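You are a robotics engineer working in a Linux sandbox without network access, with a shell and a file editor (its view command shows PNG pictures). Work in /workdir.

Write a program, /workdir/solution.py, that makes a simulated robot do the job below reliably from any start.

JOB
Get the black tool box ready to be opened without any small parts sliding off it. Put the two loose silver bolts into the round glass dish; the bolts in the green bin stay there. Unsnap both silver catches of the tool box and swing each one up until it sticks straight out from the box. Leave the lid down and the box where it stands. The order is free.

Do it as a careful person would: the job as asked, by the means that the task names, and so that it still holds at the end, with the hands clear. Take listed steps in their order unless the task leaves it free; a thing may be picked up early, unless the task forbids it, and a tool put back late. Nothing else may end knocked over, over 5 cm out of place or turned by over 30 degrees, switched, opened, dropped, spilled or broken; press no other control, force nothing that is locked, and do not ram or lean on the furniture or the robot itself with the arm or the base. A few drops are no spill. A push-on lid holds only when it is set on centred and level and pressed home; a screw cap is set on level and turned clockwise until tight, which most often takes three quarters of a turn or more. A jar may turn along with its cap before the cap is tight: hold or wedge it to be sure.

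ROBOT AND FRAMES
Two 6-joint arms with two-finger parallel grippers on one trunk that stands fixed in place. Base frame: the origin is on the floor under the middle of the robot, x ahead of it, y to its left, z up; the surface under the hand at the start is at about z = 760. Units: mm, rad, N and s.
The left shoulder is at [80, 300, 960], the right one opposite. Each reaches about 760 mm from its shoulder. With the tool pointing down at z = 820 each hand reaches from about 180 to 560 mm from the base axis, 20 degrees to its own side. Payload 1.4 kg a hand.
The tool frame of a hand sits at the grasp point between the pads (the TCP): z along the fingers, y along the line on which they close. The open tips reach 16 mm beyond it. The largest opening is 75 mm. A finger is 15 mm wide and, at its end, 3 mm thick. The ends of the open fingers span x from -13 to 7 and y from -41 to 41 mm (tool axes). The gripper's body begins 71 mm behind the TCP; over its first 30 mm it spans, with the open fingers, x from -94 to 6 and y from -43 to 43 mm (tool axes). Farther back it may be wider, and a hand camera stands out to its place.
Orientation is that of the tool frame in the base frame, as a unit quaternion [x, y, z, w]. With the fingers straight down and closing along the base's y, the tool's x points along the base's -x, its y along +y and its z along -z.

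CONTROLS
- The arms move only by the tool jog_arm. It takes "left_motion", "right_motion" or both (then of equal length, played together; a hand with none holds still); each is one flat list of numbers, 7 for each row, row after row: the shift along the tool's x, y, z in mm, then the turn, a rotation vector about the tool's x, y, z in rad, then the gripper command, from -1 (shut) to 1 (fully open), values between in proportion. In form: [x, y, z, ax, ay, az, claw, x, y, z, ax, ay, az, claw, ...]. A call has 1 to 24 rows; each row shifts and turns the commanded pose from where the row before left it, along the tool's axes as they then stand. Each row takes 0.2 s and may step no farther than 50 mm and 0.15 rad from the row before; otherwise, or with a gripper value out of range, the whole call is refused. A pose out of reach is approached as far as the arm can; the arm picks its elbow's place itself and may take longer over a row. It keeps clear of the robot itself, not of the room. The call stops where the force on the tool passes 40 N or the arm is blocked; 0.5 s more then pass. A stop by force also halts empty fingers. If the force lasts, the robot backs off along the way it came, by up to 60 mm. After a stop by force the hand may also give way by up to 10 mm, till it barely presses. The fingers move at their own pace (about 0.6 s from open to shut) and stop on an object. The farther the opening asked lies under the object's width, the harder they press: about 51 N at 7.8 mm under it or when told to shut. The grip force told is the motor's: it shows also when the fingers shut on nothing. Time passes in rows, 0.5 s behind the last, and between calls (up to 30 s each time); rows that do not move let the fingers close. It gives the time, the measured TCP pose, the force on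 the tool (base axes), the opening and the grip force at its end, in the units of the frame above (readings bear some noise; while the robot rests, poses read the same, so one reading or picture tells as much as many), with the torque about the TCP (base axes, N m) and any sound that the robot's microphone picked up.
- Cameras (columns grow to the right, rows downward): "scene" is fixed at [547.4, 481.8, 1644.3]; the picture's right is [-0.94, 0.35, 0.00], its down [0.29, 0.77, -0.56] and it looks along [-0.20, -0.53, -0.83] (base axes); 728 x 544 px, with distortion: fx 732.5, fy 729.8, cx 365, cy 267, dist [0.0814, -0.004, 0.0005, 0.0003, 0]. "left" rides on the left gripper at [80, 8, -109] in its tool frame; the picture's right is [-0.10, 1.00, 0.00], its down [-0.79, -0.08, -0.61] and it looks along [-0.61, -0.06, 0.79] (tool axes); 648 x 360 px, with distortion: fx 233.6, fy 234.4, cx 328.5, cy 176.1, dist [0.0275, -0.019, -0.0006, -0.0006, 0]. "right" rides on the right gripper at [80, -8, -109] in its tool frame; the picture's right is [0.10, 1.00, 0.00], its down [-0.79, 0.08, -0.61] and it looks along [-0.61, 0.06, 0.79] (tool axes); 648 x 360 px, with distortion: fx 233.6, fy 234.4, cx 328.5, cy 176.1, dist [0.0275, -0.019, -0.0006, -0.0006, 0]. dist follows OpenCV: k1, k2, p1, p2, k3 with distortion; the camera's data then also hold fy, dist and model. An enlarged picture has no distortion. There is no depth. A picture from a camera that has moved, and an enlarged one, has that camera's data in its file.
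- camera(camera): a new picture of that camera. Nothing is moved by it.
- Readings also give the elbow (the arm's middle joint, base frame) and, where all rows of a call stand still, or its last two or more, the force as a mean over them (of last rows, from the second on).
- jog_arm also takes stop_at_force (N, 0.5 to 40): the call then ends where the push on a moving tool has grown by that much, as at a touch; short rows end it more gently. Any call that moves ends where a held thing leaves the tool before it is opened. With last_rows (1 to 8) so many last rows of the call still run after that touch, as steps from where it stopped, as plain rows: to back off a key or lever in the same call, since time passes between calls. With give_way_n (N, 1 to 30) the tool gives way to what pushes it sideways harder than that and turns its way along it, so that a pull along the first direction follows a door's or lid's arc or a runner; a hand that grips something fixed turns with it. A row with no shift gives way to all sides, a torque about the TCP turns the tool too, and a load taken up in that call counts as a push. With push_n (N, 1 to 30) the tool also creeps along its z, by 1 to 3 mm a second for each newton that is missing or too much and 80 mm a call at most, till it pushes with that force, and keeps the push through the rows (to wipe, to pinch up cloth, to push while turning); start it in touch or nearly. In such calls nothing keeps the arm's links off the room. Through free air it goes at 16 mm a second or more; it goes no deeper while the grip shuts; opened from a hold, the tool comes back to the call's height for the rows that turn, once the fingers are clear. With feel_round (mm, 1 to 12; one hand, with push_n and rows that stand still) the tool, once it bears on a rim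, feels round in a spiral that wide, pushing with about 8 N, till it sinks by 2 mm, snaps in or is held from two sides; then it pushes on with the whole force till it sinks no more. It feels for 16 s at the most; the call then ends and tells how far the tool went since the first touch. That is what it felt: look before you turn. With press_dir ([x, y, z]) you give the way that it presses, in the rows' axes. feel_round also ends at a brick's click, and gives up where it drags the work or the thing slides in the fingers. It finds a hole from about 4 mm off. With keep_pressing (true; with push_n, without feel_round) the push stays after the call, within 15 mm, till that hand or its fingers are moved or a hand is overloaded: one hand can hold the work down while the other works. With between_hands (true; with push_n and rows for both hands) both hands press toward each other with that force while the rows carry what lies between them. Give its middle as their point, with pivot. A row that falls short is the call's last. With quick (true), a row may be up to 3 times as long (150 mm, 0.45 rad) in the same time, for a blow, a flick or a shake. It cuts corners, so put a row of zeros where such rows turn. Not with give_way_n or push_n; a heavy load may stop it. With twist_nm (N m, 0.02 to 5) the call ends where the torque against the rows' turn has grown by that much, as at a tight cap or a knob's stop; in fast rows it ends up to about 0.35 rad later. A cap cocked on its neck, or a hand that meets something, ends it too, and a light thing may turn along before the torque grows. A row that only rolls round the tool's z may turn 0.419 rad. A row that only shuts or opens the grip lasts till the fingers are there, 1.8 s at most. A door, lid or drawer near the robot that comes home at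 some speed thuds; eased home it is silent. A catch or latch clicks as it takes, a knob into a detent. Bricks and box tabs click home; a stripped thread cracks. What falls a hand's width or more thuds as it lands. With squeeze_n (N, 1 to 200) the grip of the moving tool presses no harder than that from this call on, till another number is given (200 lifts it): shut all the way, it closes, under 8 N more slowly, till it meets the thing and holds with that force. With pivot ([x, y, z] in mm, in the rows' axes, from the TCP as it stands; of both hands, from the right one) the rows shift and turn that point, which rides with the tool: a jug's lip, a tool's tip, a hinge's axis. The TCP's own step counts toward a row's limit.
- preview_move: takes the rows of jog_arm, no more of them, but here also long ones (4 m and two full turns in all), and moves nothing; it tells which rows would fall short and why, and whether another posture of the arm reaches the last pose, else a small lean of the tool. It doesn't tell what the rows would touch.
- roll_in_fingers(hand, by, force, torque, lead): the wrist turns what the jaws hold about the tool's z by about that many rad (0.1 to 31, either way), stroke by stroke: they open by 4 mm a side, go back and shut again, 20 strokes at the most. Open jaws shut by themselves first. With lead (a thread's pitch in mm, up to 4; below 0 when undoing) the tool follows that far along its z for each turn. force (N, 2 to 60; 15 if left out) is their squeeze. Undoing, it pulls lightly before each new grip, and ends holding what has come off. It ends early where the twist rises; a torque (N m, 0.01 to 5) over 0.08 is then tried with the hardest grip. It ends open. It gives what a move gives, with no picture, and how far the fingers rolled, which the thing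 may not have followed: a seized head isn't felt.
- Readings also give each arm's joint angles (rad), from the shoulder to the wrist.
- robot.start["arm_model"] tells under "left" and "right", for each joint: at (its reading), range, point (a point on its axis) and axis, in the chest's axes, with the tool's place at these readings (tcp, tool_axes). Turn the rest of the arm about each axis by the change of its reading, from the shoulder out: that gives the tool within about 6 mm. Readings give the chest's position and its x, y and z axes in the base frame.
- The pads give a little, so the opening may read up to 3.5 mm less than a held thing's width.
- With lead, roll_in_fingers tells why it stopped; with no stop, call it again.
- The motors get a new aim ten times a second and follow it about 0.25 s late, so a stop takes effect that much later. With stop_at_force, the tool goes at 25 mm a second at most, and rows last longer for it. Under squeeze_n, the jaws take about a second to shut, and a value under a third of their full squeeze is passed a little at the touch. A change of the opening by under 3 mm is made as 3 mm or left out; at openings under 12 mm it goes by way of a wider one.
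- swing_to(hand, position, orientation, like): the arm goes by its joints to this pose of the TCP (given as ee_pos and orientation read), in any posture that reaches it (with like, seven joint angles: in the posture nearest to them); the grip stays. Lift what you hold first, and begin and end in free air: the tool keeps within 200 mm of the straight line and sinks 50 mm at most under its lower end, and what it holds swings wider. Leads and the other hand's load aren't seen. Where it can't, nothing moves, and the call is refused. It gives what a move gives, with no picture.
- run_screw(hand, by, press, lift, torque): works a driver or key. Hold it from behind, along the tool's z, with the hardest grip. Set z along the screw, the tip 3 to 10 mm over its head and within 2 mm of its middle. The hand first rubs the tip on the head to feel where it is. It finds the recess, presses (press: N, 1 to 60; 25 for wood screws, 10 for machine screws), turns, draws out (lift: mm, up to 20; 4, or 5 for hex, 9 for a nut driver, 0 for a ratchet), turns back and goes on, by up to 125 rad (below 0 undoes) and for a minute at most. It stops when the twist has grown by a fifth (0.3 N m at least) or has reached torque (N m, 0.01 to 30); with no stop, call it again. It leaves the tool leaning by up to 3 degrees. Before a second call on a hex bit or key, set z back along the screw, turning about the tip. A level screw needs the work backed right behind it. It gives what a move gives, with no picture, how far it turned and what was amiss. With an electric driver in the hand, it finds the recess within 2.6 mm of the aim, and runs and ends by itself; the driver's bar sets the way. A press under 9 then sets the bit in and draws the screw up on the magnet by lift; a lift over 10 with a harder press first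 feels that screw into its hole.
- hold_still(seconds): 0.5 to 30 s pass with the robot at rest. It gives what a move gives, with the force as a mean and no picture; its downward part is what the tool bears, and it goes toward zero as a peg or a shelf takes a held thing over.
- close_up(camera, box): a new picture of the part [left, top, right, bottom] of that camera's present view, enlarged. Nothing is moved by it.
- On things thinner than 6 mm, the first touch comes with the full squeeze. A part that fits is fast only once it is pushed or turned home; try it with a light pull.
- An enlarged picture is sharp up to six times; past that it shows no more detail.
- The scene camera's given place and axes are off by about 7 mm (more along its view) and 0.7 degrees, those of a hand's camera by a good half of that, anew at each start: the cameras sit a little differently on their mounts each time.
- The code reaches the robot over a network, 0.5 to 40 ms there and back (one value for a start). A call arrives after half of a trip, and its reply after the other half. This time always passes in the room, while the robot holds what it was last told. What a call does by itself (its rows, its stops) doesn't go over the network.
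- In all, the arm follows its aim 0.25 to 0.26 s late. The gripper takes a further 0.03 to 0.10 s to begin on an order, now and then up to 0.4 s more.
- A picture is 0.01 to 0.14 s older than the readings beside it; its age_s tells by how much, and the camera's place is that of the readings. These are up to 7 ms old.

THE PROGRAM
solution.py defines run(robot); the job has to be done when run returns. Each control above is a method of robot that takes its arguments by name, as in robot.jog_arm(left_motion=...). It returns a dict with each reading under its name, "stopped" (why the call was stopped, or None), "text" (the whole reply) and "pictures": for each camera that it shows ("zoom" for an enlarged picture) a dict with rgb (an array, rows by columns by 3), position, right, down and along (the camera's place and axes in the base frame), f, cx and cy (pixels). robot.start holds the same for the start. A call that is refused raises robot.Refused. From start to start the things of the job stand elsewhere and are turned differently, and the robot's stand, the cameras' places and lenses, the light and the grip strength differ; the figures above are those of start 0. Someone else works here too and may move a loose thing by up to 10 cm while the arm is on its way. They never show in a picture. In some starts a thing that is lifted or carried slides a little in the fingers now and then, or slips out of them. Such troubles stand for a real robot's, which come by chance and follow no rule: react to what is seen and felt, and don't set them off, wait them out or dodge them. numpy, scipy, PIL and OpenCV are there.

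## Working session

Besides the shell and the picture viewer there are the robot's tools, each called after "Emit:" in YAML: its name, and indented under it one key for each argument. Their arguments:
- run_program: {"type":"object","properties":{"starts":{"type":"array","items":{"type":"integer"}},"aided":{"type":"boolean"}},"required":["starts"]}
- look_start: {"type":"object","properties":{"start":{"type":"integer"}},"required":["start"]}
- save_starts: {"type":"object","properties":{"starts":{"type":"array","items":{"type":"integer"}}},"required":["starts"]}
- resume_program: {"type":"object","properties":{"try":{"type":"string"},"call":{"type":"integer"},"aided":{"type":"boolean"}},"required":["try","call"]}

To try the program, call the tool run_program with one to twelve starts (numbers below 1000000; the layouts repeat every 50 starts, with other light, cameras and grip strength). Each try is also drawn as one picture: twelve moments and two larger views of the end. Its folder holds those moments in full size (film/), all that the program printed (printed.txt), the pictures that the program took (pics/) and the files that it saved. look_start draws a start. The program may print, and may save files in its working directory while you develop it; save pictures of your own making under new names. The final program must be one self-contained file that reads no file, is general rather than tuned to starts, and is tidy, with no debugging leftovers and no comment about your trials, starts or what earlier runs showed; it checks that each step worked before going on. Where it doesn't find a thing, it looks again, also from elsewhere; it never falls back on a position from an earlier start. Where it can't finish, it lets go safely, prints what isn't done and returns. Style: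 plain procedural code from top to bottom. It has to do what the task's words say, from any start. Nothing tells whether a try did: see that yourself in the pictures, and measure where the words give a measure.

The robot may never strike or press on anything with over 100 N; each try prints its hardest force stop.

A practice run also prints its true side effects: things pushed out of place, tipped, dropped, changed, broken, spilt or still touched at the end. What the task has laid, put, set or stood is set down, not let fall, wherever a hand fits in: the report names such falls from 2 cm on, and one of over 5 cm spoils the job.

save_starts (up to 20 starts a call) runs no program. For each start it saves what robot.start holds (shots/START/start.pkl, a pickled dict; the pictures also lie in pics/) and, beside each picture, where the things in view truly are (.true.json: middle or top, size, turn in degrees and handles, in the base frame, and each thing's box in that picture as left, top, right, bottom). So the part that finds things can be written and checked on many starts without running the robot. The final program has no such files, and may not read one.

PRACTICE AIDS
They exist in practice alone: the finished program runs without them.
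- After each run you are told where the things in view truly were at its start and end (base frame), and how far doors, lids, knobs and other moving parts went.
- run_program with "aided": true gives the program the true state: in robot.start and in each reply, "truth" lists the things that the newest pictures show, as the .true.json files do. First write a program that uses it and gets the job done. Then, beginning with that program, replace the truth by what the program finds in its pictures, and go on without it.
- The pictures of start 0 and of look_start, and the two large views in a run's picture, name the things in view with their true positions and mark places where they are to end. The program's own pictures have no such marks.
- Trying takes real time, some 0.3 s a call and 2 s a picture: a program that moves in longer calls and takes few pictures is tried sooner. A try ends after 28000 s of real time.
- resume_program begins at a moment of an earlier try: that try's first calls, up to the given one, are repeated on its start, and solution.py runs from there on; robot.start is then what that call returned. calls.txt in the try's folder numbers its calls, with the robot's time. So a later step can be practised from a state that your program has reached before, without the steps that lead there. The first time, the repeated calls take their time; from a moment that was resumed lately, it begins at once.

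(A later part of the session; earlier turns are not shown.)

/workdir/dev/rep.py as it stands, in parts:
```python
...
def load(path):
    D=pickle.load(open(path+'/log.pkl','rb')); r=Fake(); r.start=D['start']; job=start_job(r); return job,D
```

```bash
cd /workdir; cat dev/plan.py dev/task.py
```

```text
# ---------------------------------------------------------------- choosing poses
def short_of(value, wanted, scale):
    return (np.maximum(wanted - value, 0) / scale) ** 2


def outward(arm):
    return -1.0 if arm["name"] == "right" else 1.0


def bearing_of(arm, point):
    root = into_box(arm["x"], arm["root"], np.eye(3))[0]
    return np.degrees(np.arctan2(point[1] - root[1], point[0] - root[0]))


def reach_cost(arm, pos, axes):
    """A cost for poses near the end of the arm's reach or of a joint's range; very high beyond."""
    yaw = turn(2, arm["x"][3])
    true, stretch = inverse(arm, pos @ yaw.T + arm["x"][:3], yaw @ axes)
    room = np.minimum(true - arm["limits"][:, 0], arm["limits"][:, 1] - true) - np.abs(arm["x"][JOINT_PART])
    cost = short_of(stretch, 10, 5) + short_of(room, 0.2, 0.15).sum(-1)
    return cost + short_of(stretch, 1.5, 0.1) + short_of(room, 0.06, 0.005).sum(-1)


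def with_costly_part(cost, count, rest_of):
    """Add a part that is slow to reckon to the count lowest costs, and rule out the others."""
    best = np.argsort(cost)[:count]
    total = cost + 1e4
    total[best] = cost[best] + rest_of(best)
    return total


def reaching(arm, point, heading, tilt, roll):
    """Tool axes with the heading counted from the way to a point; steep fingers may head any way."""
    return facing(bearing_of(arm, point) + heading * np.interp(tilt, (0, 40), (3, 1)), tilt, roll)


def plan_view(job, arm, target, radius, distance, heading, tilt):
    """A pose from which the hand's camera sees a disc around a target, as near as can be to the one wished."""
    wish, leeway = np.array([heading, tilt, 0, 0, distance]), np.array([55, 30, 50, 0.4, 0.5 * distance])
    rim = target + radius * turn(2, np.arange(6) * np.pi / 3)[..., 0] + 8 * UP

    def pose_of(trials):
        axes = facing(trials[..., 0], trials[..., 1], trials[..., 2])
        sight = unit(np.multiply.outer(trials[..., 3], [0, 1, 0]) + [-0.33, 0, 1]) * trials[..., 4:]
        return target - (axes @ (sight + arm["lens"])[..., None])[..., 0], axes

    def cost_of(trials):
        pos, axes = pose_of(trials)
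        cost = 10 * (((trials - wish) / leeway) ** 2).sum(1) + reach_cost(arm, pos, axes) + short_of(pos[:, 2], 90, 10)
        cost += 5 * passes_through((pos + axes @ arm["lens"])[:, None], rim, BOX).sum(1)
        return with_costly_part(cost, 400, lambda k: short_of(clearance(job, arm, pos[k], axes[k], 75), 35, 3))

    best, cost = best_choice(cost_of, wish - leeway * [1, 1, 1, 1, 0.5], wish + leeway, 4000)
    return pose_of(best) if cost < 45 else None


def pinch_pose(bolt, axes, along, aside, opening):
    """TCP for taking a bolt at a place along it, with the lower fingertip on the surface under it."""
    close = axes[..., 1] * np.where(axes[..., 2:, 1] < 0, -1, 1)
    slope, sideways = close[..., 2], unit(close * [1, 1, 0])
    down = unit(close * slope[..., None] - [0, 0, 1])
    corner = 0.5 + 6.5 * np.clip(4 * (down * axes[..., 0]).sum(-1), -1, 1)
    tip = axes[..., 0] * corner[..., None] + axes[..., 2] * 16
    drop = np.maximum(6 * axes[..., 2, 0], -7 * axes[..., 2, 0]) - 16 * axes[..., 2, 2]
    tip_height = drop + slope * (SHANK_RADIUS + 3) + tip[..., 2]
    # With a sloping pinch, the lower finger goes a little past the bolt's place to be sure to get under it.
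    past = (BOLT_AXIS_Z - tip_height) * slope / np.sqrt(1.001 - slope ** 2) + 3 * slope
    pos = bolt["pos"] + np.multiply.outer(along, bolt_axis(bolt)) + sideways * (past + aside)[..., None] - tip
    pos[..., 2] = bolt["floor"] + drop + slope * (opening / 2 + 3)
    return pos


def held_place(bolt, pos, axes, along):
    """The middle and the axis of a bolt in the tool's frame once the pads have shut on it."""
    grip = ((bolt["pos"] + np.multiply.outer(along, bolt_axis(bolt)) - pos)[..., None, :] @ axes)[..., 0, :]
    axis = unit(bolt_turn(bolt["yaw"])[:, 0] @ axes * [1, 0, 1])
    return grip * [1, 0, 1] - np.asarray(along)[..., None] * axis, axis


def tried_before(job, bolt, axes):
    """A cost for hand poses like those with which this bolt was missed where it lies."""
    return sum(4.0 * (np.linalg.norm(place - bolt["pos"]) < 12) * (0.25 + ((axes * tried).sum((1, 2)) > 2.9))
               for place, tried in job["misses"])


def plan_pinch(job, arm, bolt):
    """The best way for an arm to take a bolt; pads that close on a steep slope squeeze it out."""
    def cost_of(trials):
        along, aside, opening = trials[:, 3:].T
        axes = reaching(arm, bolt["pos"], *trials[:, :3].T)
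        slope = np.degrees(np.arcsin(np.abs(axes[:, 2, 1])))
        skew = np.degrees(np.arcsin(np.abs(unit(axes[:, :, 1] * [1, 1, 0]) @ bolt_axis(bolt))))
        wide, shut = (pinch_pose(bolt, axes, along, aside, width) for width in (opening, 2 * SHANK_RADIUS))
        cost = (slope / 25) ** 2 + (skew / 22) ** 2 + ((along + 2) / 14) ** 2 + (trials[:, 1] / 80) ** 2
        cost += short_of(-slope, -32, 3) + short_of(-skew, -32, 4) + (aside / 3) ** 2 + ((opening - 34) / 20) ** 2
        cost += reach_cost(arm, wide, axes) + tried_before(job, bolt, axes)

        def tightness(k):
            gap = np.minimum(clearance(job, arm, wide[k], axes[k], opening[k], [bolt], tips_down=True),
                             clearance(job, arm, shut[k], axes[k], 2 * SHANK_RADIUS, [bolt], tips_down=True))
            room = bolt_distance(place_points(wide[k], axes[k], hand_spheres(arm, opening[k])[0]), bolt).min(-1)
            middle, axis = held_place(bolt, shut[k], axes[k], along[k])
            head = np.linalg.norm(FINGER[FINGER[:, 1] == 0] - (middle - 24 * axis)[:, None], axis=-1).min(-1)
            return (short_of(gap, 10, 3) + short_of(gap, 2, 0.5) + short_of(room, 8, 3) + short_of(room, 2, 0.5)
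                    + short_of(head - HEAD_RADIUS, 5, 2))

        return with_costly_part(cost, 1500, tightness)

    best, cost = best_choice(cost_of, (-55, 0, -118, -14, -6, 16), (55, 75, 118, 24, 6, 44), 40000)
    axes = reaching(arm, bolt["pos"], *best[:3])
    return {"arm": arm, "bolt": bolt, "axes": axes, "along": best[3], "aside": best[4], "opening": best[5],
            "pos": pinch_pose(bolt, axes, *best[3:]), "cost": cost}


def plan_drag(job, arm, bolt):
    """A shift that slides a bolt clear of things: to the front of the lid, or into the open on the table."""
    on_lid = bolt["floor"] == LID_Z
    goal = np.array([-50, 145 * outward(arm)]) if on_lid else bolt["pos"][:2]
    low, high = ((-55, -150), (60, 150)) if on_lid else (goal - 60, goal + 60)
    spheres, shares = np.array(bolt_spheres(bolt["pos"], bolt_axis(bolt))), np.linspace(0, 1, 15)

    def cost_of(ends):
        shifts = shares[:, None] * ((ends - bolt["pos"][:2]) @ np.eye(3)[:2])[:, None]
        points = spheres[:, :3] + shifts[:, :, None]
        walls = np.inf if on_lid else cuboid_distance(points, BOX)
        gaps = (np.minimum(things_distance(job, points, [bolt]), walls) - spheres[:, 3]).min(-1)
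        needed = np.minimum(gaps[:, :1] - 1 + 0.1 * np.linalg.norm(shifts, axis=-1), 12)
        return (((ends - goal) / 50) ** 2).sum(1) + short_of(gaps[:, -1], 40, 20) + short_of(gaps, needed, 1).sum(1)

    return np.r_[best_choice(cost_of, low, high, 2000)[0] - bolt["pos"][:2], 0]


def rake_pose(bolt, axes, along, beyond, opening):
    """TCP for resting the back of the lower finger on a bolt, with its tip so far beyond the place of touch."""
    sole = np.stack([0.5 - 6.5 * np.clip(4 * axes[..., 2, 0], -1, 1),
                     -np.sign(axes[..., 2, 1]) * (opening / 2 + 3.5), 16 - beyond], axis=-1)
    top = bolt["pos"] + np.multiply.outer(along, bolt_turn(bolt["yaw"])[:, 0]) + SHANK_RADIUS * UP
    return top - (axes @ sole[..., None])[..., 0]


def plan_rake(job, arm, bolt):
    """The best way for an arm to slide a bolt that lies awkwardly to a better place."""
    drag = plan_drag(job, arm, bolt)

    def cost_of(trials):
        along, beyond, opening = trials[:, 3:].T
        axes = reaching(arm, bolt["pos"], *trials[:, :3].T)
        pos = rake_pose(bolt, axes, along, beyond, opening)
        cost = (axes[:, 2, 0] / 0.45) ** 2 + ((along + 4) / 18) ** 2 + ((beyond - 10) / 4) ** 2 + (opening / 60) ** 2
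        cost += ((trials[:, 1] - 55) / 30) ** 2 + short_of(np.abs(axes[:, 2, 1]), 0.5, 0.05)
        cost += reach_cost(arm, pos, axes) + reach_cost(arm, pos + drag, axes) + tried_before(job, bolt, axes)

        def tightness(k):
            gap = np.min([clearance(job, arm, pos[k] + share * drag - 3 * UP, axes[k], opening[k], [bolt], True)
                          for share in (0, 0.25, 0.6, 1)], axis=0)
            return short_of(gap, 9, 3) + short_of(gap, 2, 0.5)

        return with_costly_part(cost, 1200, tightness)

    best, cost = best_choice(cost_of, (-60, 35, -118, -27, 3, 0), (60, 82, 118, 25, 14, 70), 40000)
    axes = reaching(arm, bolt["pos"], *best[:3])
    return {"arm": arm, "bolt": bolt, "axes": axes, "opening": best[5], "drag": drag,
            "pos": rake_pose(bolt, axes, *best[3:]), "cost": cost + short_of(np.linalg.norm(drag), 30, 2)}


def bolt_spheres(middle, axis):
    """Rows of centre and radius that cover a bolt, head first."""
    return [(*(middle + along * axis), radius) for along, radius in ((-23, HEAD_RADIUS), (-8, 6), (8, 6), (24, 6))]


def plan_release(job, arm, place, aside):
    """TCP and tool axes that lay the held bolt down near a place, as level and as clear of everything as can be."""
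    load = np.array(arm["load"])[:, :3]
    axis, middle = unit(load[-1] - load[0]), load.mean(0)
    centres, radii = hand_spheres(arm, RELEASE_OPENING)
    low = centres[:, 2] > -35

    def pose_of(trials):
        axes = reaching(arm, place, *trials[..., :3].T)
        pos = place - axes @ middle + trials[..., 3:] @ np.eye(3)[:2]
        pos[..., 2] = place[2] - (axes[..., 2, :] @ centres[low].T - radii[low]).min(-1)
        return pos, axes

    def cost_of(trials):
        pos, axes = pose_of(trials)
        cost = (np.degrees(np.arcsin(axes[:, 2] @ axis)) / 8) ** 2 + (trials[:, 1] / 60) ** 2 + (trials[:, 2] / 120) ** 2
        cost += (np.degrees(np.arcsin(axes[:, 2, 1])) / 25) ** 2 + reach_cost(arm, pos, axes)
        cost += reach_cost(arm, pos + 45 * UP, axes)
        cost += short_of(np.abs(np.cross(axes @ axis, axes @ middle + pos - place)[:, 2]), aside, 2)

        def tightness(k):
            gap = np.minimum(clearance(job, arm, pos[k], axes[k], RELEASE_OPENING, tips_down=True),
                             clearance(job, arm, pos[k] + 12 * UP, axes[k], RELEASE_OPENING, tips_down=True))
            return short_of(gap, 10, 2.5) + short_of(gap, 2, 1)

        return with_costly_part(cost, 2000, tightness)

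    return pose_of(best_choice(cost_of, (-55, 0, -118, -20, -20), (55, 70, 118, 20, 20), 40000)[0])


def above(arm, pos, axes, height):
    """A place at a height above pos, drawn in toward the shoulder as far as the reach demands."""
    inward = unit((into_box(arm["x"], arm["root"], np.eye(3))[0] - pos) * [1, 1, 0])
    places = pos + height * UP + np.outer(np.arange(0, 60, 2), inward)
    return places[solve(arm, places, axes, spare=2.0)[1].argmax()]


# ---------------------------------------------------------------- looking around
def outward(arm):
    return -1.0 if arm["name"] == "right" else 1.0


def go_home(job, arm):
    """Take the open hand to a place clear of everything, from where it overlooks the table beside the box."""
    return travel(job, arm, *into_box(arm["x"], np.array([300, 330 * outward(arm), 1030]), facing(0, 26)), 75)


def look_from(job, arm, target, back, heading, tilt, roll=0.0):
    """A view with the hand turned to a heading and a target this far ahead of the fingers; None if out of reach."""
    axes = facing(heading, tilt, roll)
    sight = unit(axes @ [-0.35, 0, 1])
    pos = np.asarray(target) - back * sight - axes @ arm["lens"]
    if clearance(job, arm, pos, axes, 75) > 15 and travel(job, arm, pos, axes, 75):
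        return look(job, arm)
    return None


def calibrate(job, arm):
    """Learn the errors of an arm's readings from looking at the box in quite different postures."""
    if arm["calibrated"]:
        return
    side, placed = outward(arm), 0
    root = into_box(arm["x"], arm["root"], np.eye(3))[0]
    for out, height, swing, tilt, roll in ((380, 150, -8, 60, 0), (390, 300, 15, 44, -25), (420, 320, -5, 42, 30),
                                           (330, 260, 5, 48, 0), (350, 330, 20, 38, 0)):
        target = np.array([-40, 50 * side])
        pos = np.r_[root[:2], height] + turn(2, np.radians(bearing_of(arm, target) + swing * side))[:, 0] * out
        axes = facing(np.degrees(np.arctan2(*(target - pos[:2])[::-1])), tilt, roll * side)
        if clearance(job, arm, pos, axes, 75) > 30 and travel(job, arm, pos, axes, 75):
            placed += look(job, arm)["placed"]
        if placed == 3:
            break
    if placed < 2:
        raise Stuck("the %s hand's camera does not recognise the tool box" % arm["name"])
    arm["calibrated"] = True


def around(point, reach):
    return point[0] - reach, point[1] - reach, point[0] + reach, point[1] + reach


def spot_dish(job, view, area):
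    """Note where a view shows the dish; the bolts in it go along."""
    centre, sure = find_dish(view, area)
    if sure < 0.5:
        return False
    for bolt in job["laid"]:
        bolt["pos"] = bolt["pos"] + centre - job["dish"]
    job["dish"] = centre
    return True


def table_views(job):
    """Views of the table beside the box from one place after another."""
    arm = job["right"]
    go_home(job, arm)
    yield look(job, arm)
    for x, y in ((-60, -330), (-60, -480), (50, -330), (50, -480), (-170, -330), (-170, -480)):
        view = look_from(job, arm, (x, y, 0), 330, bearing_of(arm, (x, y)), 12)
        if view:
            yield view


def locate_dish(job):
    if not any(spot_dish(job, view, TABLE_AREA) for view in table_views(job)):
        raise Stuck("the glass dish is not to be seen")


def count_laid(job, view):
    """Note the bolts that lie in the dish, from an enlarged part of a view of it; gives their number."""
    if not spot_dish(job, view, around(job["dish"], 120)):
        return 0
    dish = job["dish"]
    zoom = look_closer(job, job["right"], view, dish, DISH_RADIUS)
    found = find_bolts(zoom, around(dish, DISH_RADIUS), dish[2] + DISH_FLOOR, 3)
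    job["laid"] = [b for b in found if b["score"] > 0.6 and np.linalg.norm((b["pos"] - dish)[:2]) < DISH_RADIUS - 15][:2]
    return len(job["laid"])


def check_dish(job, expected):
    """Look into the dish from several sides until it shows the expected number of bolts."""
    arm, best = job["right"], []
    for swing, tilt in ((0, 15), (0, 25), (-30, 20), (30, 20), (0, 35)):
        view = look_from(job, arm, job["dish"], 230, bearing_of(arm, job["dish"]) + swing, tilt)
        if view and count_laid(job, view) > len(best):
            best = job["laid"]
        if view and len(best) >= expected:
            break
    job["laid"] = best


def find_loose_bolts(job):
    """The bolts on the lid as the scene camera or else a hand's camera shows them, or else on the table."""
    arm = job["right"]
    go_home(job, arm)
    found = [b for b in find_bolts(look_at_lid(job), LID_AREA, LID_Z, 4) if b["score"] > 0.68]
    for y, swing in ((-120, 0), (-20, -10), (80, 0)):
        view = None if found else look_from(job, arm, (-10, y, LID_Z), 300, bearing_of(arm, (0, y)) + swing, 35)
        if view:
            zoom = look_closer(job, arm, view, np.array([0, y, LID_Z]), 100)
            found = [b for b in find_bolts(zoom, LID_AREA, LID_Z, 3) if b["score"] > 0.68]
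    return found[:2]


# ---------------------------------------------------------------- the bolts
def choose_pinch(job):
    """The easiest bolt and the way to take it; the left hand only serves where the right one does not reach."""
    best = min((plan_pinch(job, job["right"], bolt) for bolt in job["bolts"]), key=lambda pinch: pinch["cost"])
    if best["cost"] > 20:
        other = min((plan_pinch(job, job["left"], bolt) for bolt in job["bolts"]), key=lambda pinch: pinch["cost"])
        best = other if other["cost"] + 10 < best["cost"] else best
    if best["cost"] > 250:
        raise Stuck("a bolt lies out of reach")
    return best


def pinch_place(pinch, opening):
    return pinch_pose(pinch["bolt"], pinch["axes"], pinch["along"], pinch["aside"], opening)


def in_sight(eye, bolt):
    """Whether a bolt can be seen from eye, steeply enough and past the handle."""
    points = bolt["pos"] + np.outer(np.linspace(-27, 27, 7), bolt_axis(bolt))
    hidden = np.any([passes_through(eye, points, part) for part in (*(HANDLE + [[-2], [2]]), BOX)], axis=0)
    return unit(eye - bolt["pos"])[2] > 0.25 and hidden.sum() < 3


def hover_over(job, pinch):
    """Bring the open fingers over the bolt and correct its place by the hand's camera; False if it has gone."""
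    arm, bolt, axes = pinch["arm"], pinch["bolt"], pinch["axes"]
    places = [above(arm, pinch_place(pinch, pinch["opening"]), axes, height) for height in (45, 75, 105)]
    places = [pos for pos in places if in_sight(pos + axes @ arm["lens"], bolt)] + places
    if not travel(job, arm, places[0], axes, pinch["opening"]):
        return False
    view = look(job, arm)
    if not in_sight(view["pose"][0], bolt):
        return True
    found = [b for b in find_bolts(view, around(bolt["pos"], 45), bolt["pos"][2] - BOLT_AXIS_Z, 2) if b["score"] > 0.62]
    seen = min(found, key=lambda b: np.linalg.norm(b["pos"] - bolt["pos"]), default=None)
    if seen is None:
        return False
    shift, sight = seen["pos"] - bolt["pos"], unit(view["pose"][0] - bolt["pos"])
    if np.linalg.norm(shift) > 18 or abs(np.sin(seen["yaw"] - bolt["yaw"])) > 0.3:
        return False
    # The flatter the view, the less it tells about the distance.
    level = unit(sight * [1, 1, 0])
    bolt["pos"] = seen["pos"] - level * (shift @ level) * (1 - sight[2] ** 2) / (1 + sight[2] ** 2)
    if np.cos(seen["yaw"] - bolt["yaw"]) < 0 and seen["flip"] > bolt["flip"]:
        bolt.update(yaw=seen["yaw"], flip=seen["flip"])
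        pinch.update(plan_pinch(job, arm, bolt))
        return hover_over(job, pinch)
    return True


def holds_bolt(job, arm):
    return 4.5 < opening_of(job, arm) < 23


def take_bolt(job, pinch):
    """Set the fingertips down beside the bolt, shut them along the surface and lift; True if it is held."""
    arm, bolt, axes, opening = (pinch[key] for key in ("arm", "bolt", "axes", "opening"))
    near = above(arm, pinch_place(pinch, opening), axes, 16)
    glide(job, arm, near, axes, 10)
    trim(job, arm, near, axes, height_weight=0.1)
    press = 11 * UP
    if glide(job, arm, pinch_place(pinch, opening) - press, axes, 5):
        glide(job, arm, pinch_place(pinch, 14) - press, axes, 5, (opening, 14))
        glide(job, arm, pinch_place(pinch, 10) - press, axes, 5)
        set_opening(job, arm, 0)
    if not holds_bolt(job, arm):
        set_opening(job, arm, opening)
    glide(job, arm, above(arm, pinch_place(pinch, 10), axes, 45), axes, 12)
    if arm["opening"] > 0 or not holds_bolt(job, arm):
        job["misses"].append((bolt["pos"], axes))
        return False
    arm["load"] = bolt_spheres(*held_place(bolt, pinch_place(pinch, 10), axes, pinch["along"]))
    job["bolts"] = [b for b in job["bolts"] if b is not bolt]
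    return True


def set_down(job, arm, pos, axes):
    """Lower the held bolt onto the surface, let go and rise."""
    glide(job, arm, pos + 27 * UP, axes, 10)
    trim(job, arm, pos + 27 * UP, axes, height_weight=0.1)
    glide(job, arm, pos - 5 * UP, axes, 5)
    job["short"] = hand_pose(job, arm)[0] - pos
    set_opening(job, arm, RELEASE_OPENING)
    arm["load"] = []
    glide(job, arm, above(arm, pos, axes, 55), axes, 12)


def carry_to_dish(job, arm):
    """Lay the held bolt in the dish, aiming by a look from just above it; False if it was lost on the way."""
    for _ in range(4):
        planned = job["dish"]
        pos, axes = plan_release(job, arm, planned + DISH_FLOOR * UP, 0 if job["laid"] else 11)
        arrived = travel(job, arm, above(arm, pos, axes, 50), axes)
        if not holds_bolt(job, arm):
            return False
        if not spot_dish(job, look(job, arm), around(planned, 130)):
            locate_dish(job)
        elif arrived and np.linalg.norm(job["dish"] - planned) < 20:
            set_down(job, arm, pos + job["dish"] - planned, axes)
            return True
    raise Stuck("the hand does not get over the dish")


def pass_on(job, arm):
    """Lay the bolt in the left hand on the front of the lid, where the right hand reaches it."""
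    pos, axes = plan_release(job, arm, np.array([-55, -20, LID_Z]), 0)
    if travel(job, arm, above(arm, pos, axes, 50), axes) and holds_bolt(job, arm):
        look(job, arm)
        set_down(job, arm, pos, axes)


def move_bolts(job):
    calibrate(job, job["right"])
    locate_dish(job)
    for _ in range(12):
        if len(job["laid"]) == 2:
            return
        job["bolts"] = find_loose_bolts(job)
        if not job["bolts"]:
            raise Stuck("no further loose bolt is to be seen")
        pinch = choose_pinch(job)
        arm = pinch["arm"]
        calibrate(job, arm)
        if hover_over(job, pinch) and take_bolt(job, pinch):
            expected = len(job["laid"]) + 1
            if arm["name"] == "left":
                pass_on(job, arm)
            else:
                carry_to_dish(job, arm)
                arm["load"] = []
                check_dish(job, expected)
        arm["load"] = []
        go_home(job, arm)
    raise Stuck("the bolts do not get into the dish")


# ---------------------------------------------------------------- the catches
def measure_catch(job, arm):
    """Note the angle of the catch on an arm's side, looking from a second place if the first is not clear."""
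    side, best = arm["name"], (0.0, 0.0)
    for swing, tilt in ((25, 42), (40, 35), (10, 48)):
        view = look_from(job, arm, catch_point(side, 45, np.array([0, 0, -25])), 250, -swing * outward(arm), tilt)
        if view:
            best = max(best, find_catch_angle(view, side), key=lambda fit: fit[1])
        if best[1] > 0.55:
            break
    if best[1] < 0.35:
        raise Stuck("the %s catch is not to be seen" % side)
    job["catches"][side] = best[0]
    return best[0]


def swing_catch(job, arm, degrees):
    """Turn the hand, with the catch in it, about the catch's hinge."""
    hinge = catch_point(arm["name"], 0, np.zeros(3))
    pos, axes = pose_at(arm, arm["aim"] - arm["lead"])
    spins = turn(1, np.radians(np.linspace(0, degrees, 2 + int(abs(degrees) / 3.5))[1:]))
    path, reached = solve(arm, hinge + spins @ (pos - hinge), spins @ axes)
    if reached[0]:
        play(job, arm, path[np.logical_and.accumulate(reached)] + arm["lead"])


def work_catch(job, arm, angle, shy):
    """Take the catch by its sides and swing it up as far as the hand can in one go; False if the grip missed."""
    side, snapped = arm["name"], angle < 12
    tilts = np.arange(72, 55, -2) if snapped else np.arange(80, 55, -2)
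    axes = facing(0, tilts)
    if snapped:
        pos = np.array([-106.8 - 0.5 * shy, CATCH_Y[side], 77.5 - shy]) - 16 * axes[..., 2]
    else:
        pos = catch_point(side, angle, np.array([-9.5, 0, -50])) - 6 * axes[..., 2]
    k = (solve(arm, pos, axes)[1] & solve(arm, pos - 55 * axes[..., 2], axes)[1]).argmax()
    pos, axes, tilt = pos[k], axes[k], tilts[k]
    if not travel(job, arm, pos - 55 * axes[:, 2], axes, 54):
        return False
    look(job, arm)
    for back in (25, 0):
        glide(job, arm, pos - back * axes[:, 2], axes, 8)
        trim(job, arm, pos - back * axes[:, 2], axes)
    set_opening(job, arm, 0)
    gripped = 25 < opening_of(job, arm) < 34
    job["grip"] = opening_of(job, arm), hand_pose(job, arm)[0] - pos
    if gripped:
        degrees = 35 if snapped else min(90 - angle, tilt - 15)
        swing_catch(job, arm, degrees)
        job["catches"][side] = angle + degrees
    set_opening(job, arm, 54)
    pos, axes = hand_pose(job, arm)
    glide(job, arm, pos - 50 * axes[:, 2] - [15, 0, 0], axes, 12)
    return gripped


def open_catch(job, arm):
    calibrate(job, arm)
    shy = 0
    for _ in range(7):
        angle = measure_catch(job, arm)
        if abs(angle - 90) < 6:
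            return
        if not work_catch(job, arm, angle, shy):
            shy = 3 if shy == 0 else -3 if shy == 3 else 0
    raise Stuck("the %s catch does not stick straight out" % arm["name"])


def run(robot):
    job = start_job(robot)
    for name, step in (("right", move_bolts), ("right", lambda job: open_catch(job, job["right"])),
                       ("left", lambda job: open_catch(job, job["left"]))):
        try:
            step(job)
        except (Stuck, robot.Refused) as trouble:
            print("Not done:", trouble)
        go_home(job, job[name])
```

```bash
cd /workdir; cat dev/dbg.py dev/spy.py dev/res.py dev/rep.py; cat dev/e11.py; cat sv.py
```

```text
import pickle,sys,json,os,time,glob
sys.path.insert(0,'/workdir')
np.set_printoptions(precision=2,suppress=True,linewidth=200)
from mont import mont
def disp(view): return np.ascontiguousarray(np.clip(view['image'],0,255).astype(np.uint8)[...,::-1])
def dots(view,X,pose=None,sc=1.5,im=None,col=(0,255,0)):
    if im is None:
        im=disp(view); im[view['clear']==0]//=2
        im=cv2.resize(im,None,fx=sc,fy=sc,interpolation=cv2.INTER_CUBIC)
    for u in project(view,X[:,:3],pose): cv2.circle(im,tuple(int(v) for v in np.round((u+.5)*sc-.5)),1,col,-1)
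    return im
def box_truth(T):
    return np.r_[np.array([t for t in T if t['name']=='tool box'][0]['centre'][:2])+[4.5,0],760]
def mkarm(h): return dict(root=np.array([60,-300 if h=='right' else 300,960.]),name=h)
def readq(r,h):
    q=np.array(r[h+'_joint angles'])[JOINTS]
    return q if h=='right' else q*[-1,1,1,1,-1,-1]+[0,0,0,0,np.pi,0]
def true_bolts(T,org):
    return [dict(pos=np.array(t['centre'])-org,yaw=np.radians(t['yaw']),floor=LID_Z if t['centre'][2]>900 else 0.) for t in T if t['name']=='bolt']
def bolt_err(b,TB):
    t=min(TB,key=lambda t:np.linalg.norm(t['pos']-b['pos'])); d=b['pos']-t['pos']; a=bolt_axis(t)
    return '%.2f f%.2f (%.0f,%.0f,%.0f)'%(b['score'],b.get('flip',0),d@a,np.cross(a,d)[2],(np.degrees(b['yaw']-t['yaw'])+180)%360-180)
def say_pinch(job,arm,b,P):
    axes=P['axes']; slope=np.degrees(np.arcsin(abs(axes[2,1]))); skew=np.degrees(np.arcsin(abs(unit(axes[:,1]*[1,1,0])@bolt_axis(b))))
    p=pinch_pose(b,axes,P['along'],P['aside'],P['opening']); q,ok=solve(arm,p,axes,0)
    room=bolt_distance(place_points(p,axes,hand_spheres(arm,P['opening'])[0]),b).min()
    return '%s c%.1f t%.0f sl%.0f sk%.0f s%.0f a%.0f op%.0f J5 %.0f J6 %.0f gap%.0f/%.0f'%(arm['name'][0],P['cost'],np.degrees(np.arccos(-axes[2,2])),slope,skew,P['along'],P['aside'],P['opening'],np.degrees(q[4])-90,np.degrees(q[5]),clearance(job,arm,p,axes,P['opening'],[b],True),room)
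def draw_bolt(view,b,im,sc,col=(0,255,0)):
    E,S=bolt_model((view['pose'][0]-b['pos'])@bolt_turn(b['yaw']))
    return dots(view,b['pos']+E[:,:3]@bolt_turn(b['yaw']).T,sc=sc,im=im,col=col)
def crop_at(view,im,p,sc,r=90):
    u=((project(view,p[None])[0]+.5)*sc).astype(int); im=cv2.copyMakeBorder(im,r,r,r,r,cv2.BORDER_CONSTANT); u=np.clip(u,0,np.array(im.shape[1::-1])-2*r)
    return im[u[1]:u[1]+2*r,u[0]:u[0]+2*r].copy()
LID_AREA=(-115,-215,115,215)
def bolts_on_lid(v,limit=4): return find_bolts(v,LID_AREA,LID_Z,limit)
def replay(path):
    job,D=load(path); org=box_truth(D['start']['truth']); V=[]
    for l in D['log']:
        job['reading']=l['read']
        if l['cam']=='scene':
            v=make_view(l['pic']); est=job['scene']
        else:
            est=job[l['cam']]; v=hand_view(job,est,l['pic']); est['cov']=est['cov']+np.diag(np.r_[.3,.3,0,0,[.0015]*6,[0]*6]**2)
        v['ok']=register(v,est,box_edges(camera_pose(v,est['x'])[0],HANDS)); v['pose']=camera_pose(v,est['x'])
        v.update(tag=l['tag'],cam=l['cam'],path=path,TB=true_bolts(l['truth'],org),dish=next(((np.array(t['centre'])-org)*[1,1,0] for t in l['truth'] if t['name']=='glass dish'),None))
        V.append(v)
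    return V
def logged(path):
    job,D=load(path); org=box_truth(D['start']['truth']) if 'truth' in D['start'] else None; V=[]
    for i,l in enumerate(D['log']):
        job['reading']=l['read']
        if l['cam']=='scene': v=make_view(l['pic'])
        else: job[l['cam']]['x']=l['x']; v=hand_view(job,job[l['cam']],l['pic'])
        v['pose']=camera_pose(v,l['x']); v.update({k:l[k] for k in l if k not in('pic',)}); v.update(i=i,path=path,org=org)
        if l['truth']: v['TB']=true_bolts(l['truth'],org)
        V.append(v)
    return V
def show(v,sc=1.0):
    im=dots(v,box_edges(v['pose'][0],[]),sc=sc)
    dots(v,np.vstack(sum((cuboid_edges(p,v['pose'][0],8) for p in HANDLE),[])),sc=sc,im=im,col=(255,200,0))
    for b in v.get('found',[]): draw_bolt(v,b,im,sc,(0,0,255) if b['score']<.6 else (255,0,255))
    if 'catch' in v: dots(v,np.vstack(catch_edges(v['side'],v['catch'][0])),sc=sc,im=im,col=(0,0,255))
    if 'dish' in v:
        for u in dish_outline(v,v['dish'][0][None],0)[0]: cv2.circle(im,tuple(int(a) for a in (u+.5)*sc),1,(255,0,0),-1)
    cv2.putText(im,'%s #%d %s'%(v['path'][9:],v['i'],v['tag']),(5,16),0,.5,(0,255,255),1)
    return im
LOG=[]; MOV=[]; NOTES=[]; STACK=[]; JOB={}
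def note(*a):
    NOTES.append('%5.1f '%(JOB['job']['reading']['t'] if JOB else 0)+' '.join(str(np.round(x,1)) if isinstance(x,(np.ndarray,float)) else str(x) for x in a))
def wrap(name,after=None):
    f=globals()[name]
    def g(*a,**k):
        STACK.append(name)
        try: r=f(*a,**k)
        finally: STACK.pop()
        if after: after(r,*a,**k)
        return r
    globals()[name]=g
def after_play(r,job,arm,path,*a,**k):
    MOV.append(dict(h=arm['name'],path=path,q=joints(job,arm),ok=r,t=job['reading']['t'],f=job['reading'][arm['name']+'_force'],op=opening_of(job,arm),tag='/'.join(STACK)))
    if not r: note('STOP','/'.join(STACK),job['reading']['stopped'],[k for k in job['reading'] if 'reach' in k])
def fb(B): return ' '.join('[%.0f %.0f y%.0f s%.2f r%.2f f%.2f]'%(*b['pos'][:2],np.degrees(b['yaw'])%360,b['score'],b['rough'],b['flip']) for b in B)
def after_look(v,job,arm):
    LOG[-1]['x']=arm['x'].copy()
    if not v['placed'] and 'calibrate' in STACK: note('look unplaced',v['fit'])
wrap('play',after_play); wrap('start_job',lambda job,r:JOB.update(job=job)); wrap('look',after_look)
wrap('look_closer',lambda v,job,arm,*a:LOG[-1].update(x=arm['x'].copy())); wrap('look_at_lid',lambda v,job:LOG[-1].update(x=job['scene']['x'].copy()))
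wrap('find_bolts',lambda r,v,area,h,l:(LOG[-1].update(area=area,height=h,found=r),note('bolts',STACK[-1],'#%d'%(len(LOG)-1),fb(r))))
wrap('find_dish',lambda r,v,area:(LOG[-1].update(dish=r),note('dish',STACK[-2],'#%d'%(len(LOG)-1),r[0],'%.2f'%r[1])))
wrap('find_catch_angle',lambda r,v,side:(LOG[-1].update(catch=r,side=side),note('catch',side,'#%d'%(len(LOG)-1),'%.1f %.2f'%r)))
wrap('choose_pinch',lambda P,job:note('pinch',say_pinch(job,P['arm'],P['bolt'],P)))
wrap('take_bolt',lambda r,job,P:note('take',r,opening_of(job,P['arm'])))
wrap('hover_over',lambda r,job,P:r or note('hover False'))
wrap('set_down',lambda r,job,arm,pos,axes:note('down',job['short'],'tilt %.0f'%np.degrees(np.arccos(-axes[2,2]))))
wrap('work_catch',lambda r,job,arm,*a:note('work',r,*job.get('grip',())))
wrap('travel',lambda r,*a,**k:r or note('travel False','/'.join(STACK)))
for n in('calibrate','spot_dish','locate_dish','count_laid','check_dish','find_loose_bolts','carry_to_dish','measure_catch','swing_catch','trim','pass_on','go_home'): wrap(n)
class Spy:
    def __init__(s,r): s.r=r; s.start=r.start; s.Refused=r.Refused
    def __getattr__(s,n):
        f=getattr(s.r,n)
        if n not in('camera','close_up'): return f
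        def g(**k):
            r=f(**k); job=JOB['job']; p=dict(r['pictures'][k['camera'] if n=='camera' else 'zoom'])
            LOG.append(dict(cam=k['camera'],tag='/'.join(STACK),pic=p,truth=r.get('truth'),zoom=n!='camera',read={k:v for k,v in job['reading'].items() if k not in('pictures','text','truth')}))
            return r
        return g
_run=run
def run(robot):
    try: _run(Spy(robot))
    finally:
        pickle.dump(dict(start=robot.start,log=LOG,mov=MOV),open('log.pkl','wb')); open('notes.txt','w').write('\n'.join(NOTES)+'\n')
import pickle
np.set_printoptions(precision=1,suppress=True,linewidth=200)
class Fake: pass
def resume_job(robot,path):
    D=pickle.load(open('/workdir/runs/'+path+'/log.pkl','rb')); r=Fake(); r.start=D['start']; job=start_job(r)
    job['robot']=robot; job['reading']=robot.start; t=robot.start['t']+.3
    for h in HANDS:
        arm=job[h]; L=[l for l in D['log'] if l['cam']==h and 'x' in l and l['read']['t']<=t]; M=[m for m in D['mov'] if m['h']==h and m['t']<=t]
        if L:
            arm['x']=L[-1]['x'].copy(); arm['calibrated']=True
            arm['cov']=L[-1].get('cov',np.diag(np.r_[1,1,.5,.002,[.002]*6,.5,.5,.5,[.002]*3]**2))
        arm['aim']=M[-1]['path'][-1] if M else joints(job,arm)
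        op=opening_of(job,arm); arm['opening']=op
    L=[l for l in D['log'] if l['cam']=='scene' and l['read']['t']<=t]
    if L: job['bolts']=[b for b in L[-1].get('found',[]) if b['score']>.68]
    L=[l for l in D['log'] if 'dish' in l and l['read']['t']<=t]
    if L: job['dish']=L[-1]['dish'][0]
    return job
SNAP=[]
def snap(job,arm,tag,box=(265,95,385,185)):
    r=job['robot'].close_up(camera=arm['name'],box=list(box)); im=np.ascontiguousarray(r['pictures']['zoom']['rgb'][...,::-1])
    im=np.uint8(255*(im/255.)**.6); im=cv2.resize(im,(400,300),interpolation=cv2.INTER_AREA); cv2.putText(im,tag,(4,14),0,.5,(0,255,255),1); SNAP.append(im)
    ims=SNAP+[im*0]*(-len(SNAP)%4); cv2.imwrite('snaps.png',np.vstack([np.hstack(ims[i:i+4]) for i in range(0,len(ims),4)]))
    return r
def corner(job,arm,b):
    pos,axes=hand_pose(job,arm); close=axes[:,1]*np.sign(axes[2,1]); n=np.cross(UP,bolt_axis(b)); n*=np.sign(n@close)
    P=pos+axes@[7 if axes[2,0]<0 else -6,0,16]-close*opening_of(job,arm)/2
    return 'op%.1f x%.1f a%.1f h%.1f'%(opening_of(job,arm),(P-b['pos'])@n,(P-b['pos'])@bolt_axis(b),P[2]-LID_Z)
for f in ('kin','geo','reg','mot','see','find','plan','task','dbg'): exec(open(f'/workdir/dev/{f}.py').read())
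os.chdir('/workdir')
class Fake: pass
def load(path):
    D=pickle.load(open(path+'/log.pkl','rb')); r=Fake(); r.start=D['start']; job=start_job(r); return job,D
def truth_bolt(r,near):
    org=np.array([679.5,100,760.]); B=[dict(pos=np.array(t['centre'])-org,yaw=np.radians(t['yaw'])) for t in r['truth'] if t['name']=='bolt']
    return min(B,key=lambda b:np.linalg.norm(b['pos']-near))
def st(job,arm,pos,tag):
    print(tag,'cmd',pose_at(arm,arm['aim'])[0]-pos,'is',hand_pose(job,arm)[0]-pos,'lag',np.degrees(arm['aim']-joints(job,arm)),'F',job['reading']['right_force'])
def run(robot):
    job=resume_job(robot,'018_start26'); arm=job['right']; b=job['bolts'][0]
    for trial,(beyond,press,roll,dh,op) in enumerate(((14,8,-90,-8,0),(14,8,90,8,20),(14,14,70,8,10))):
        d=turn(2,np.radians(bearing_of(arm,b['pos'])))[:,0]
        tip=b['pos']-4*bolt_axis(b)+beyond*d; tip[2]=LID_Z+8
        for tilt in range(40,80):
            axes=facing(bearing_of(arm,tip)+dh,tilt,roll); pos=tip-16*axes[:,2]+axes[:,1]*np.sign(axes[2,1])*op/2
            if solve(arm,pos,axes,3)[1] and solve(arm,pos+20*UP,axes,1)[1]: break
        print('tilt',tilt,'clear',clearance(job,arm,pos,axes,op,[b],True))
        travel(job,arm,above(arm,pos,axes,45),axes,op)
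        glide(job,arm,pos+18*UP,axes,10); st(job,arm,pos,'near')
        glide(job,arm,pos-press*UP,axes,5)
        for k in range(4):
            if k: glide(job,arm,pos-press*UP-k*12*d,axes,4)
            r=snap(job,arm,'%d %s'%(k,(hand_pose(job,arm)[0]-pos).round()),(245,80,405,200)); t=truth_bolt(r,b['pos']); st(job,arm,pos,'%s %.0f'%(t['pos'][:2],np.degrees(t['yaw'])))
        glide(job,arm,pos+45*UP-45*d,axes,10); b.update(t)
exec(open('/workdir/dev/rep.py').read())
ims=[]; cols,sc=int(sys.argv[1]),float(sys.argv[2])
for a in sys.argv[3:]:
    p,idx=a.split(':'); V=logged('runs/'+p.replace('_','_start'))
    for i in idx.split(','):
        v=V[int(i)]; ims.append(show(v,sc*min(1,400/v['clear'].shape[0])))
cv2.imwrite('/tmp/m.png',mont(ims,cols,1))
```

View /workdir/start0/pics/000_scene.png

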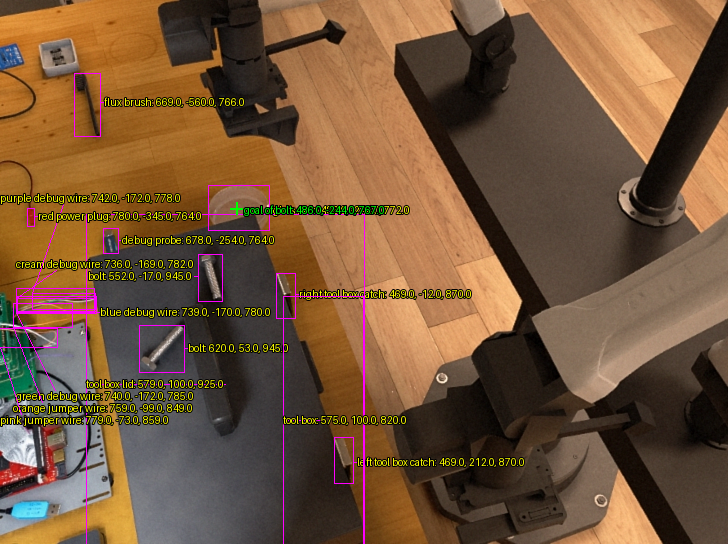

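```bash
cd /workdir; cat /tmp/t30.py; ls runs; ls shots | tr '\n' ' '; cat runs/018_start24/notes.txt; cat tab2.py; python3 - <<'E'
import json
d=json.load(open('/workdir/shots/0/pics/000_scene.true.json')) if __import__('os').path.exists('/workdir/shots/0/pics/000_scene.true.json') else None
print(d)
E
ls shots/0 shots/1 | head -30
```

```text
exec(open('/workdir/dev/rep.py').read())
from tab2 import things
job,D=load('runs/014_start7')
def say_rake(job,P):
    arm,b,axes=P['arm'],P['bolt'],P['axes']; q,ok=solve(arm,P['pos'],axes,0)
    return 'RAKE %s c%.1f t%.0f op%.0f J5 %.0f J6 %.0f gap%.0f to %s'%(arm['name'][0],P['cost'],np.degrees(np.arccos(-axes[2,2])),P['opening'],np.degrees(q[4])-90,np.degrees(q[5]),clearance(job,arm,P['pos'],axes,P['opening'],[b],True),(b['pos']+P['drag'])[:2].round())
for s in eval(sys.argv[1]):
    T=things(s); org=box_truth(T); job['bolts']=true_bolts(T,org)
    for b in job['bolts']: b['pos'][2]=LID_Z+7
    for h in HANDS: job[h]['x'][:]=0; job[h]['x'][:3]=org
    C=[plan_pinch(job,job['right'],b) for b in job['bolts']]; C.sort(key=lambda P:P['cost'])
    if C[0]['cost']>3: print(s,'first',say_pinch(job,job['right'],C[0]['bolt'],C[0]))
    b=C[1]['bolt']; job['bolts']=[b]; P=plan_pinch(job,job['right'],b)
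    if P['cost']<3: continue
    o=say_pinch(job,job['right'],b,P); R=plan_rake(job,job['right'],b); o+=' | '+say_rake(job,R)
    if R['cost']>5: o+=' | '+say_rake(job,plan_rake(job,job['left'],b))
    b2=dict(b,pos=b['pos']+R['drag']); job['bolts']=[b2]; o+=' | then c%.1f'%plan_pinch(job,job['right'],b2)['cost']
    print(s,b['pos'][:2].round(),round(np.degrees(b['yaw'])),o,flush=True)
003_start3
004_start3
005_start0
006_start0
007_start1
008_start1
008_start22
008_start3
008_start6
009_start1
010_start1
011_start1
012_start1
013_start0
013_start22
014_start104
014_start109
014_start118
014_start12
014_start139
014_start28
014_start51
014_start53
014_start58
014_start65
014_start7
014_start87
015_start19
015_start2
015_start4
016_start11
016_start2
017_start19
017_start2
018_start22
018_start24
018_start25
018_start26
018_start3
018_start32
018_start34
018_start5
019_start26
020_start26
021_start26
0 1 10 11 12 13 14 15 16 17 18 19 2 20 21 22 23 24 25 26 27 28 29 3 30 31 32 33 34 35 36 37 38 39 4 5 6 7 8 9  16.0 dish locate_dish #3 [ -87.2 -386.5   -0.3] 1.00
 17.6 bolts find_loose_bolts #4 [-59 -42 y225 s1.06 r0.70 f0.34] [58 -32 y310 s0.92 r0.83 f0.26]
 17.6 pinch r c0.3 t35 sl2 sk0 s1 a0 op33 J5 -3 J6 -7 gap25/12
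 30.2 bolts hover_over #5 [-45 -27 y230 s0.74 r0.95 f0.06]
 30.2 hover False
 36.0 bolts find_loose_bolts #6 [-59 -42 y225 s1.06 r0.69 f0.34] [59 -33 y310 s0.92 r0.83 f0.26]
 36.0 pinch r c0.3 t35 sl0 sk0 s1 a-0 op34 J5 -4 J6 -6 gap25/12
 48.4 bolts hover_over #7 [-56 -40 y224 s0.83 r0.10 f0.15]
 59.1 take True 8.4
 67.5 dish carry_to_dish #8 [ -89.8 -384.6   -2.2] 0.92
 74.2 down [ 0.9 -0.4 -1.1] tilt 30
 77.7 dish count_laid #9 [ -86.8 -386.6   -1. ] 1.00
 77.7 bolts count_laid #10 [-83 -395 y243 s0.90 r0.72 f0.23]
 81.7 bolts find_loose_bolts #11 [59 -33 y310 s0.92 r0.83 f0.25]
 81.7 pinch r c5.3 t50 sl48 sk10 s9 a-0 op43 J5 -2 J6 76 gap8/7
 91.0 bolts hover_over #12 [64 -33 y311 s0.79 r0.69 f0.14] [53 -40 y311 s0.59 r0.12 f0.05]
102.2 take False 43.8
106.6 bolts find_loose_bolts #13 [73 -11 y331 s0.79 r0.50 f0.18]
106.6 pinch r c6.6 t60 sl45 sk28 s7 a-0 op40 J5 -4 J6 53 gap10/6
116.2 bolts hover_over #14 [81 -10 y326 s0.68 r0.19 f0.08]
129.2 take False 40.0
133.8 bolts find_loose_bolts #15 [78 8 y352 s0.88 r0.25 f0.37]
133.8 pinch r c10.9 t64 sl51 sk17 s-1 a-1 op35 J5 -15 J6 53 gap5/5
142.9 bolts hover_over #16 [103 0 y328 s0.52 r0.08 f0.04]
142.9 hover False
148.3 bolts find_loose_bolts #17 [78 8 y352 s0.88 r0.25 f0.37]
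148.3 pinch r c10.9 t65 sl50 sk18 s-1 a-1 op34 J5 -14 J6 52 gap5/5
157.7 bolts hover_over #18 
157.7 hover False
162.7 bolts find_loose_bolts #19 [78 8 y352 s0.88 r0.25 f0.37]
162.7 pinch r c10.6 t64 sl50 sk18 s-2 a-1 op36 J5 -15 J6 51 gap5/5
172.0 bolts hover_over #20 [85 11 y352 s0.72 r0.08 f0.21]
184.3 take False 36.0
189.1 bolts find_loose_bolts #21 [78 26 y7 s0.81 r0.19 f0.37]
189.1 pinch l c0.6 t44 sl7 sk1 s4 a0 op34 J5 -11 J6 -21 gap20/11
210.6 bolts hover_over #25 [78 27 y8 s0.64 r0.06 f0.19]
222.5 take True 8.1
236.7 down [1.2 0.2 1.5] tilt 47
240.2 bolts find_loose_bolts #27 [-78 -20 y316 s1.01 r0.99 f0.23]
240.2 pinch r c1.1 t34 sl22 sk5 s-1 a-0 op34 J5 24 J6 83 gap47/9
249.1 bolts hover_over #28 [-74 -20 y318 s1.18 r0.94 f0.48]
259.5 take True 8.1
268.6 dish carry_to_dish #29 [ -89.2 -385.1   -0.5] 0.85
275.9 down [ 0.2 -0.4 -1.5] tilt 29
279.6 dish count_laid #30 [ -87.4 -387.    -1. ] 1.00
279.6 bolts count_laid #31 [-84 -395 y243 s0.93 r0.74 f0.28] [-106 -375 y62 s0.88 r0.74 f0.24]
287.8 catch right #32 0.3 0.98
303.9 work True 29.6 [ 0.2 -1.2 -0.2]
306.3 catch right #34 29.9 0.99
323.4 work True 29.9 [-0.4 -0.5 -1.3]
326.1 catch right #36 90.1 0.66
331.8 catch left #37 0.5 0.91
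347.7 work True 29.9 [-0.1  1.6 -0.7]
350.2 catch left #39 33.1 0.98
369.8 work True 29.6 [ 1.6 -0.7  2.2]
372.5 catch left #41 89.7 0.52
375.3 catch left #42 89.8 0.64
import json,glob,pickle,os,numpy as np
def things(s):
    T={}
    for c in ['scene','left','right']:
        for t in json.load(open(f'shots/{s}/pics/000_{c}.true.json'))['things']:
            T[(t['name'],tuple(t['centre']))]=t
    return list(T.values())
if __name__=='__main__':
  names=set()
  for s in sorted(int(x) for x in os.listdir('shots')):
    T=things(s)
    names|={t['name'] for t in T}
    box=[t for t in T if t['name']=='tool box'][0]
    dish=[t for t in T if t['name']=='glass dish']
    pr=[t for t in T if t['name']=='debug probe']
    o=f"{s:2d} box {box['centre'][:2]} {box['yaw']} "
    for t in T:
        if t['name']=='bolt':
            c=np.array(t['centre']); dr=np.hypot(c[0]-60,c[1]+300); dl=np.hypot(c[0]-60,c[1]-300)
            az=np.degrees(np.arctan2(c[1]+300,c[0]-60))
            o+=f"| rel {c[0]-box['centre'][0]:4.0f} {c[1]-box['centre'][1]:4.0f} z{c[2]:.0f} yaw {t['yaw']:4.0f} R {dr:3.0f} L {dl:3.0f} {'***' if min(dr,dl)>680 else '   '}"
    if dish: c=dish[0]['centre']; o+=f"| dish {c[:2]} R {np.hypot(c[0]-60,c[1]+300):.0f}"
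    if pr: o+=f" probe {np.array(pr[0]['centre'][:2])-box['centre'][:2]}"
    print(o)
  print(names)
{'time_s': 0.0, 'things': [{'name': 'bolt', 'centre': [552.0, -17.0, 945.0], 'size': [58.0, 20.0, 17.0], 'yaw': 89.0, 'tilt': 0, 'foot_top_z': [936.0, 953.0], 'box': [198, 254, 222, 301]}, {'name': 'glass dish', 'centre': [486.0, -244.0, 772.0], 'size': [90.0, 88.0, 24.0], 'yaw': 27.0, 'tilt': 0, 'foot_top_z': [760.0, 784.0], 'box': [208, 185, 269, 230]}, {'name': 'bolt', 'centre': [620.0, 53.0, 945.0], 'size': [58.0, 20.0, 17.0], 'yaw': -141.0, 'tilt': 0, 'foot_top_z': [936.0, 953.0], 'box': [139, 325, 184, 372]}, {'name': 'right tool box catch', 'centre': [469.0, -12.0, 870.0], 'handles': [[468.0, -12.0, 842.0]], 'moves': 'turns', 'axis': [0.0, 1.0, 0.0], 'pivot': [477.0, -12.0, 898.0], 'now': -0.0, 'shut_open': [0.0, 100.0], 'box': [276, 273, 295, 318]}, {'name': 'left tool box catch', 'centre': [469.0, 212.0, 870.0], 'handles': [[468.0, 212.0, 842.0]], 'moves': 'turns', 'axis': [0.0, 1.0, 0.0], 'pivot': [477.0, 212.0, 898.0], 'now': -0.0, 'shut_open': [0.0, 100.0], 'box': [334, 437, 353, 483]}, {'name': 'debug probe', 'centre': [678.0, -254.0, 764.0], 'size': [54.0, 16.0, 8.0], 'yaw': -90.0, 'tilt': 0, 'foot_top_z': [760.0, 768.0], 'box': [103, 228, 118, 253]}, {'name': 'tool box lid', 'centre': [579.0, 100.0, 925.0], 'handles': [[472.0, 100.0, 886.0]], 'moves': 'turns', 'axis': [0.0, 1.0, 0.0], 'pivot': [682.0, 100.0, 881.0], 'now': -0.0, 'shut_open': [0.0, 105.0], 'box': [86, 214, 364, 550]}, {'name': 'tool box', 'centre': [575.0, 100.0, 820.0], 'size': [400.0, 209.0, 120.0], 'yaw': -90.0, 'tilt': 0, 'foot_top_z': [760.0, 880.0], 'box': [283, 296, 363, 547]}, {'name': 'cream debug wire', 'centre': [736.0, -169.0, 782.0], 'corners': [[812.0, -130.0, 822.0], [812.0,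 -127.0, 822.0], [676.0, -203.0, 762.0], [674.0, -227.0, 764.0]], 'top_z': 822.0, 'box': [16, 298, 96, 311]}, {'name': 'green debug wire', 'centre': [740.0, -172.0, 785.0], 'corners': [[804.0, -130.0, 822.0], [804.0, -127.0, 822.0], [681.0, -215.0, 763.0], [682.0, -227.0, 764.0]], 'top_z': 822.0, 'box': [16, 288, 94, 312]}, {'name': 'blue debug wire', 'centre': [739.0, -170.0, 780.0], 'corners': [[807.0, -130.0, 822.0], [807.0, -127.0, 822.0], [679.0, -212.0, 763.0], [679.0, -227.0, 764.0]], 'top_z': 822.0, 'box': [17, 296, 96, 313]}, {'name': 'purple debug wire', 'centre': [742.0, -172.0, 778.0], 'corners': [[810.0, -130.0, 822.0], [809.0, -127.0, 822.0], [677.0, -212.0, 763.0], [677.0, -227.0, 764.0]], 'top_z': 822.0, 'box': [32, 293, 95, 309]}, {'name': 'red power plug', 'centre': [780.0, -345.0, 764.0], 'size': [7.0, 7.0, 30.0], 'yaw': -90.0, 'tilt': 90, 'foot_top_z': [760.0, 767.0], 'box': [27, 208, 34, 226]}, {'name': 'flux brush', 'centre': [669.0, -560.0, 766.0], 'size': [150.0, 14.0, 19.0], 'yaw': -90.0, 'tilt': 90, 'foot_top_z': [758.0, 775.0], 'box': [74, 73, 100, 136]}, {'name': 'orange jumper wire', 'centre': [759.0, -99.0, 849.0], 'corners': [[803.0, -104.0, 849.0], [777.0, -77.0, 868.0], [729.0, -94.0, 840.0], [751.0, -117.0, 842.0]], 'top_z': 868.0, 'box': [13, 303, 72, 327]}, {'name': 'pink jumper wire', 'centre': [779.0, -73.0, 859.0], 'corners': [[818.0, -55.0, 901.0], [818.0, -55.0, 901.0], [757.0, -93.0, 812.0], [757.0, -94.0, 815.0]], 'top_z': 907.0, 'box': [-15, 328, 57, 347]}]}
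shots/0:
pics
start.pkl

shots/1:
pics
start.pkl
```

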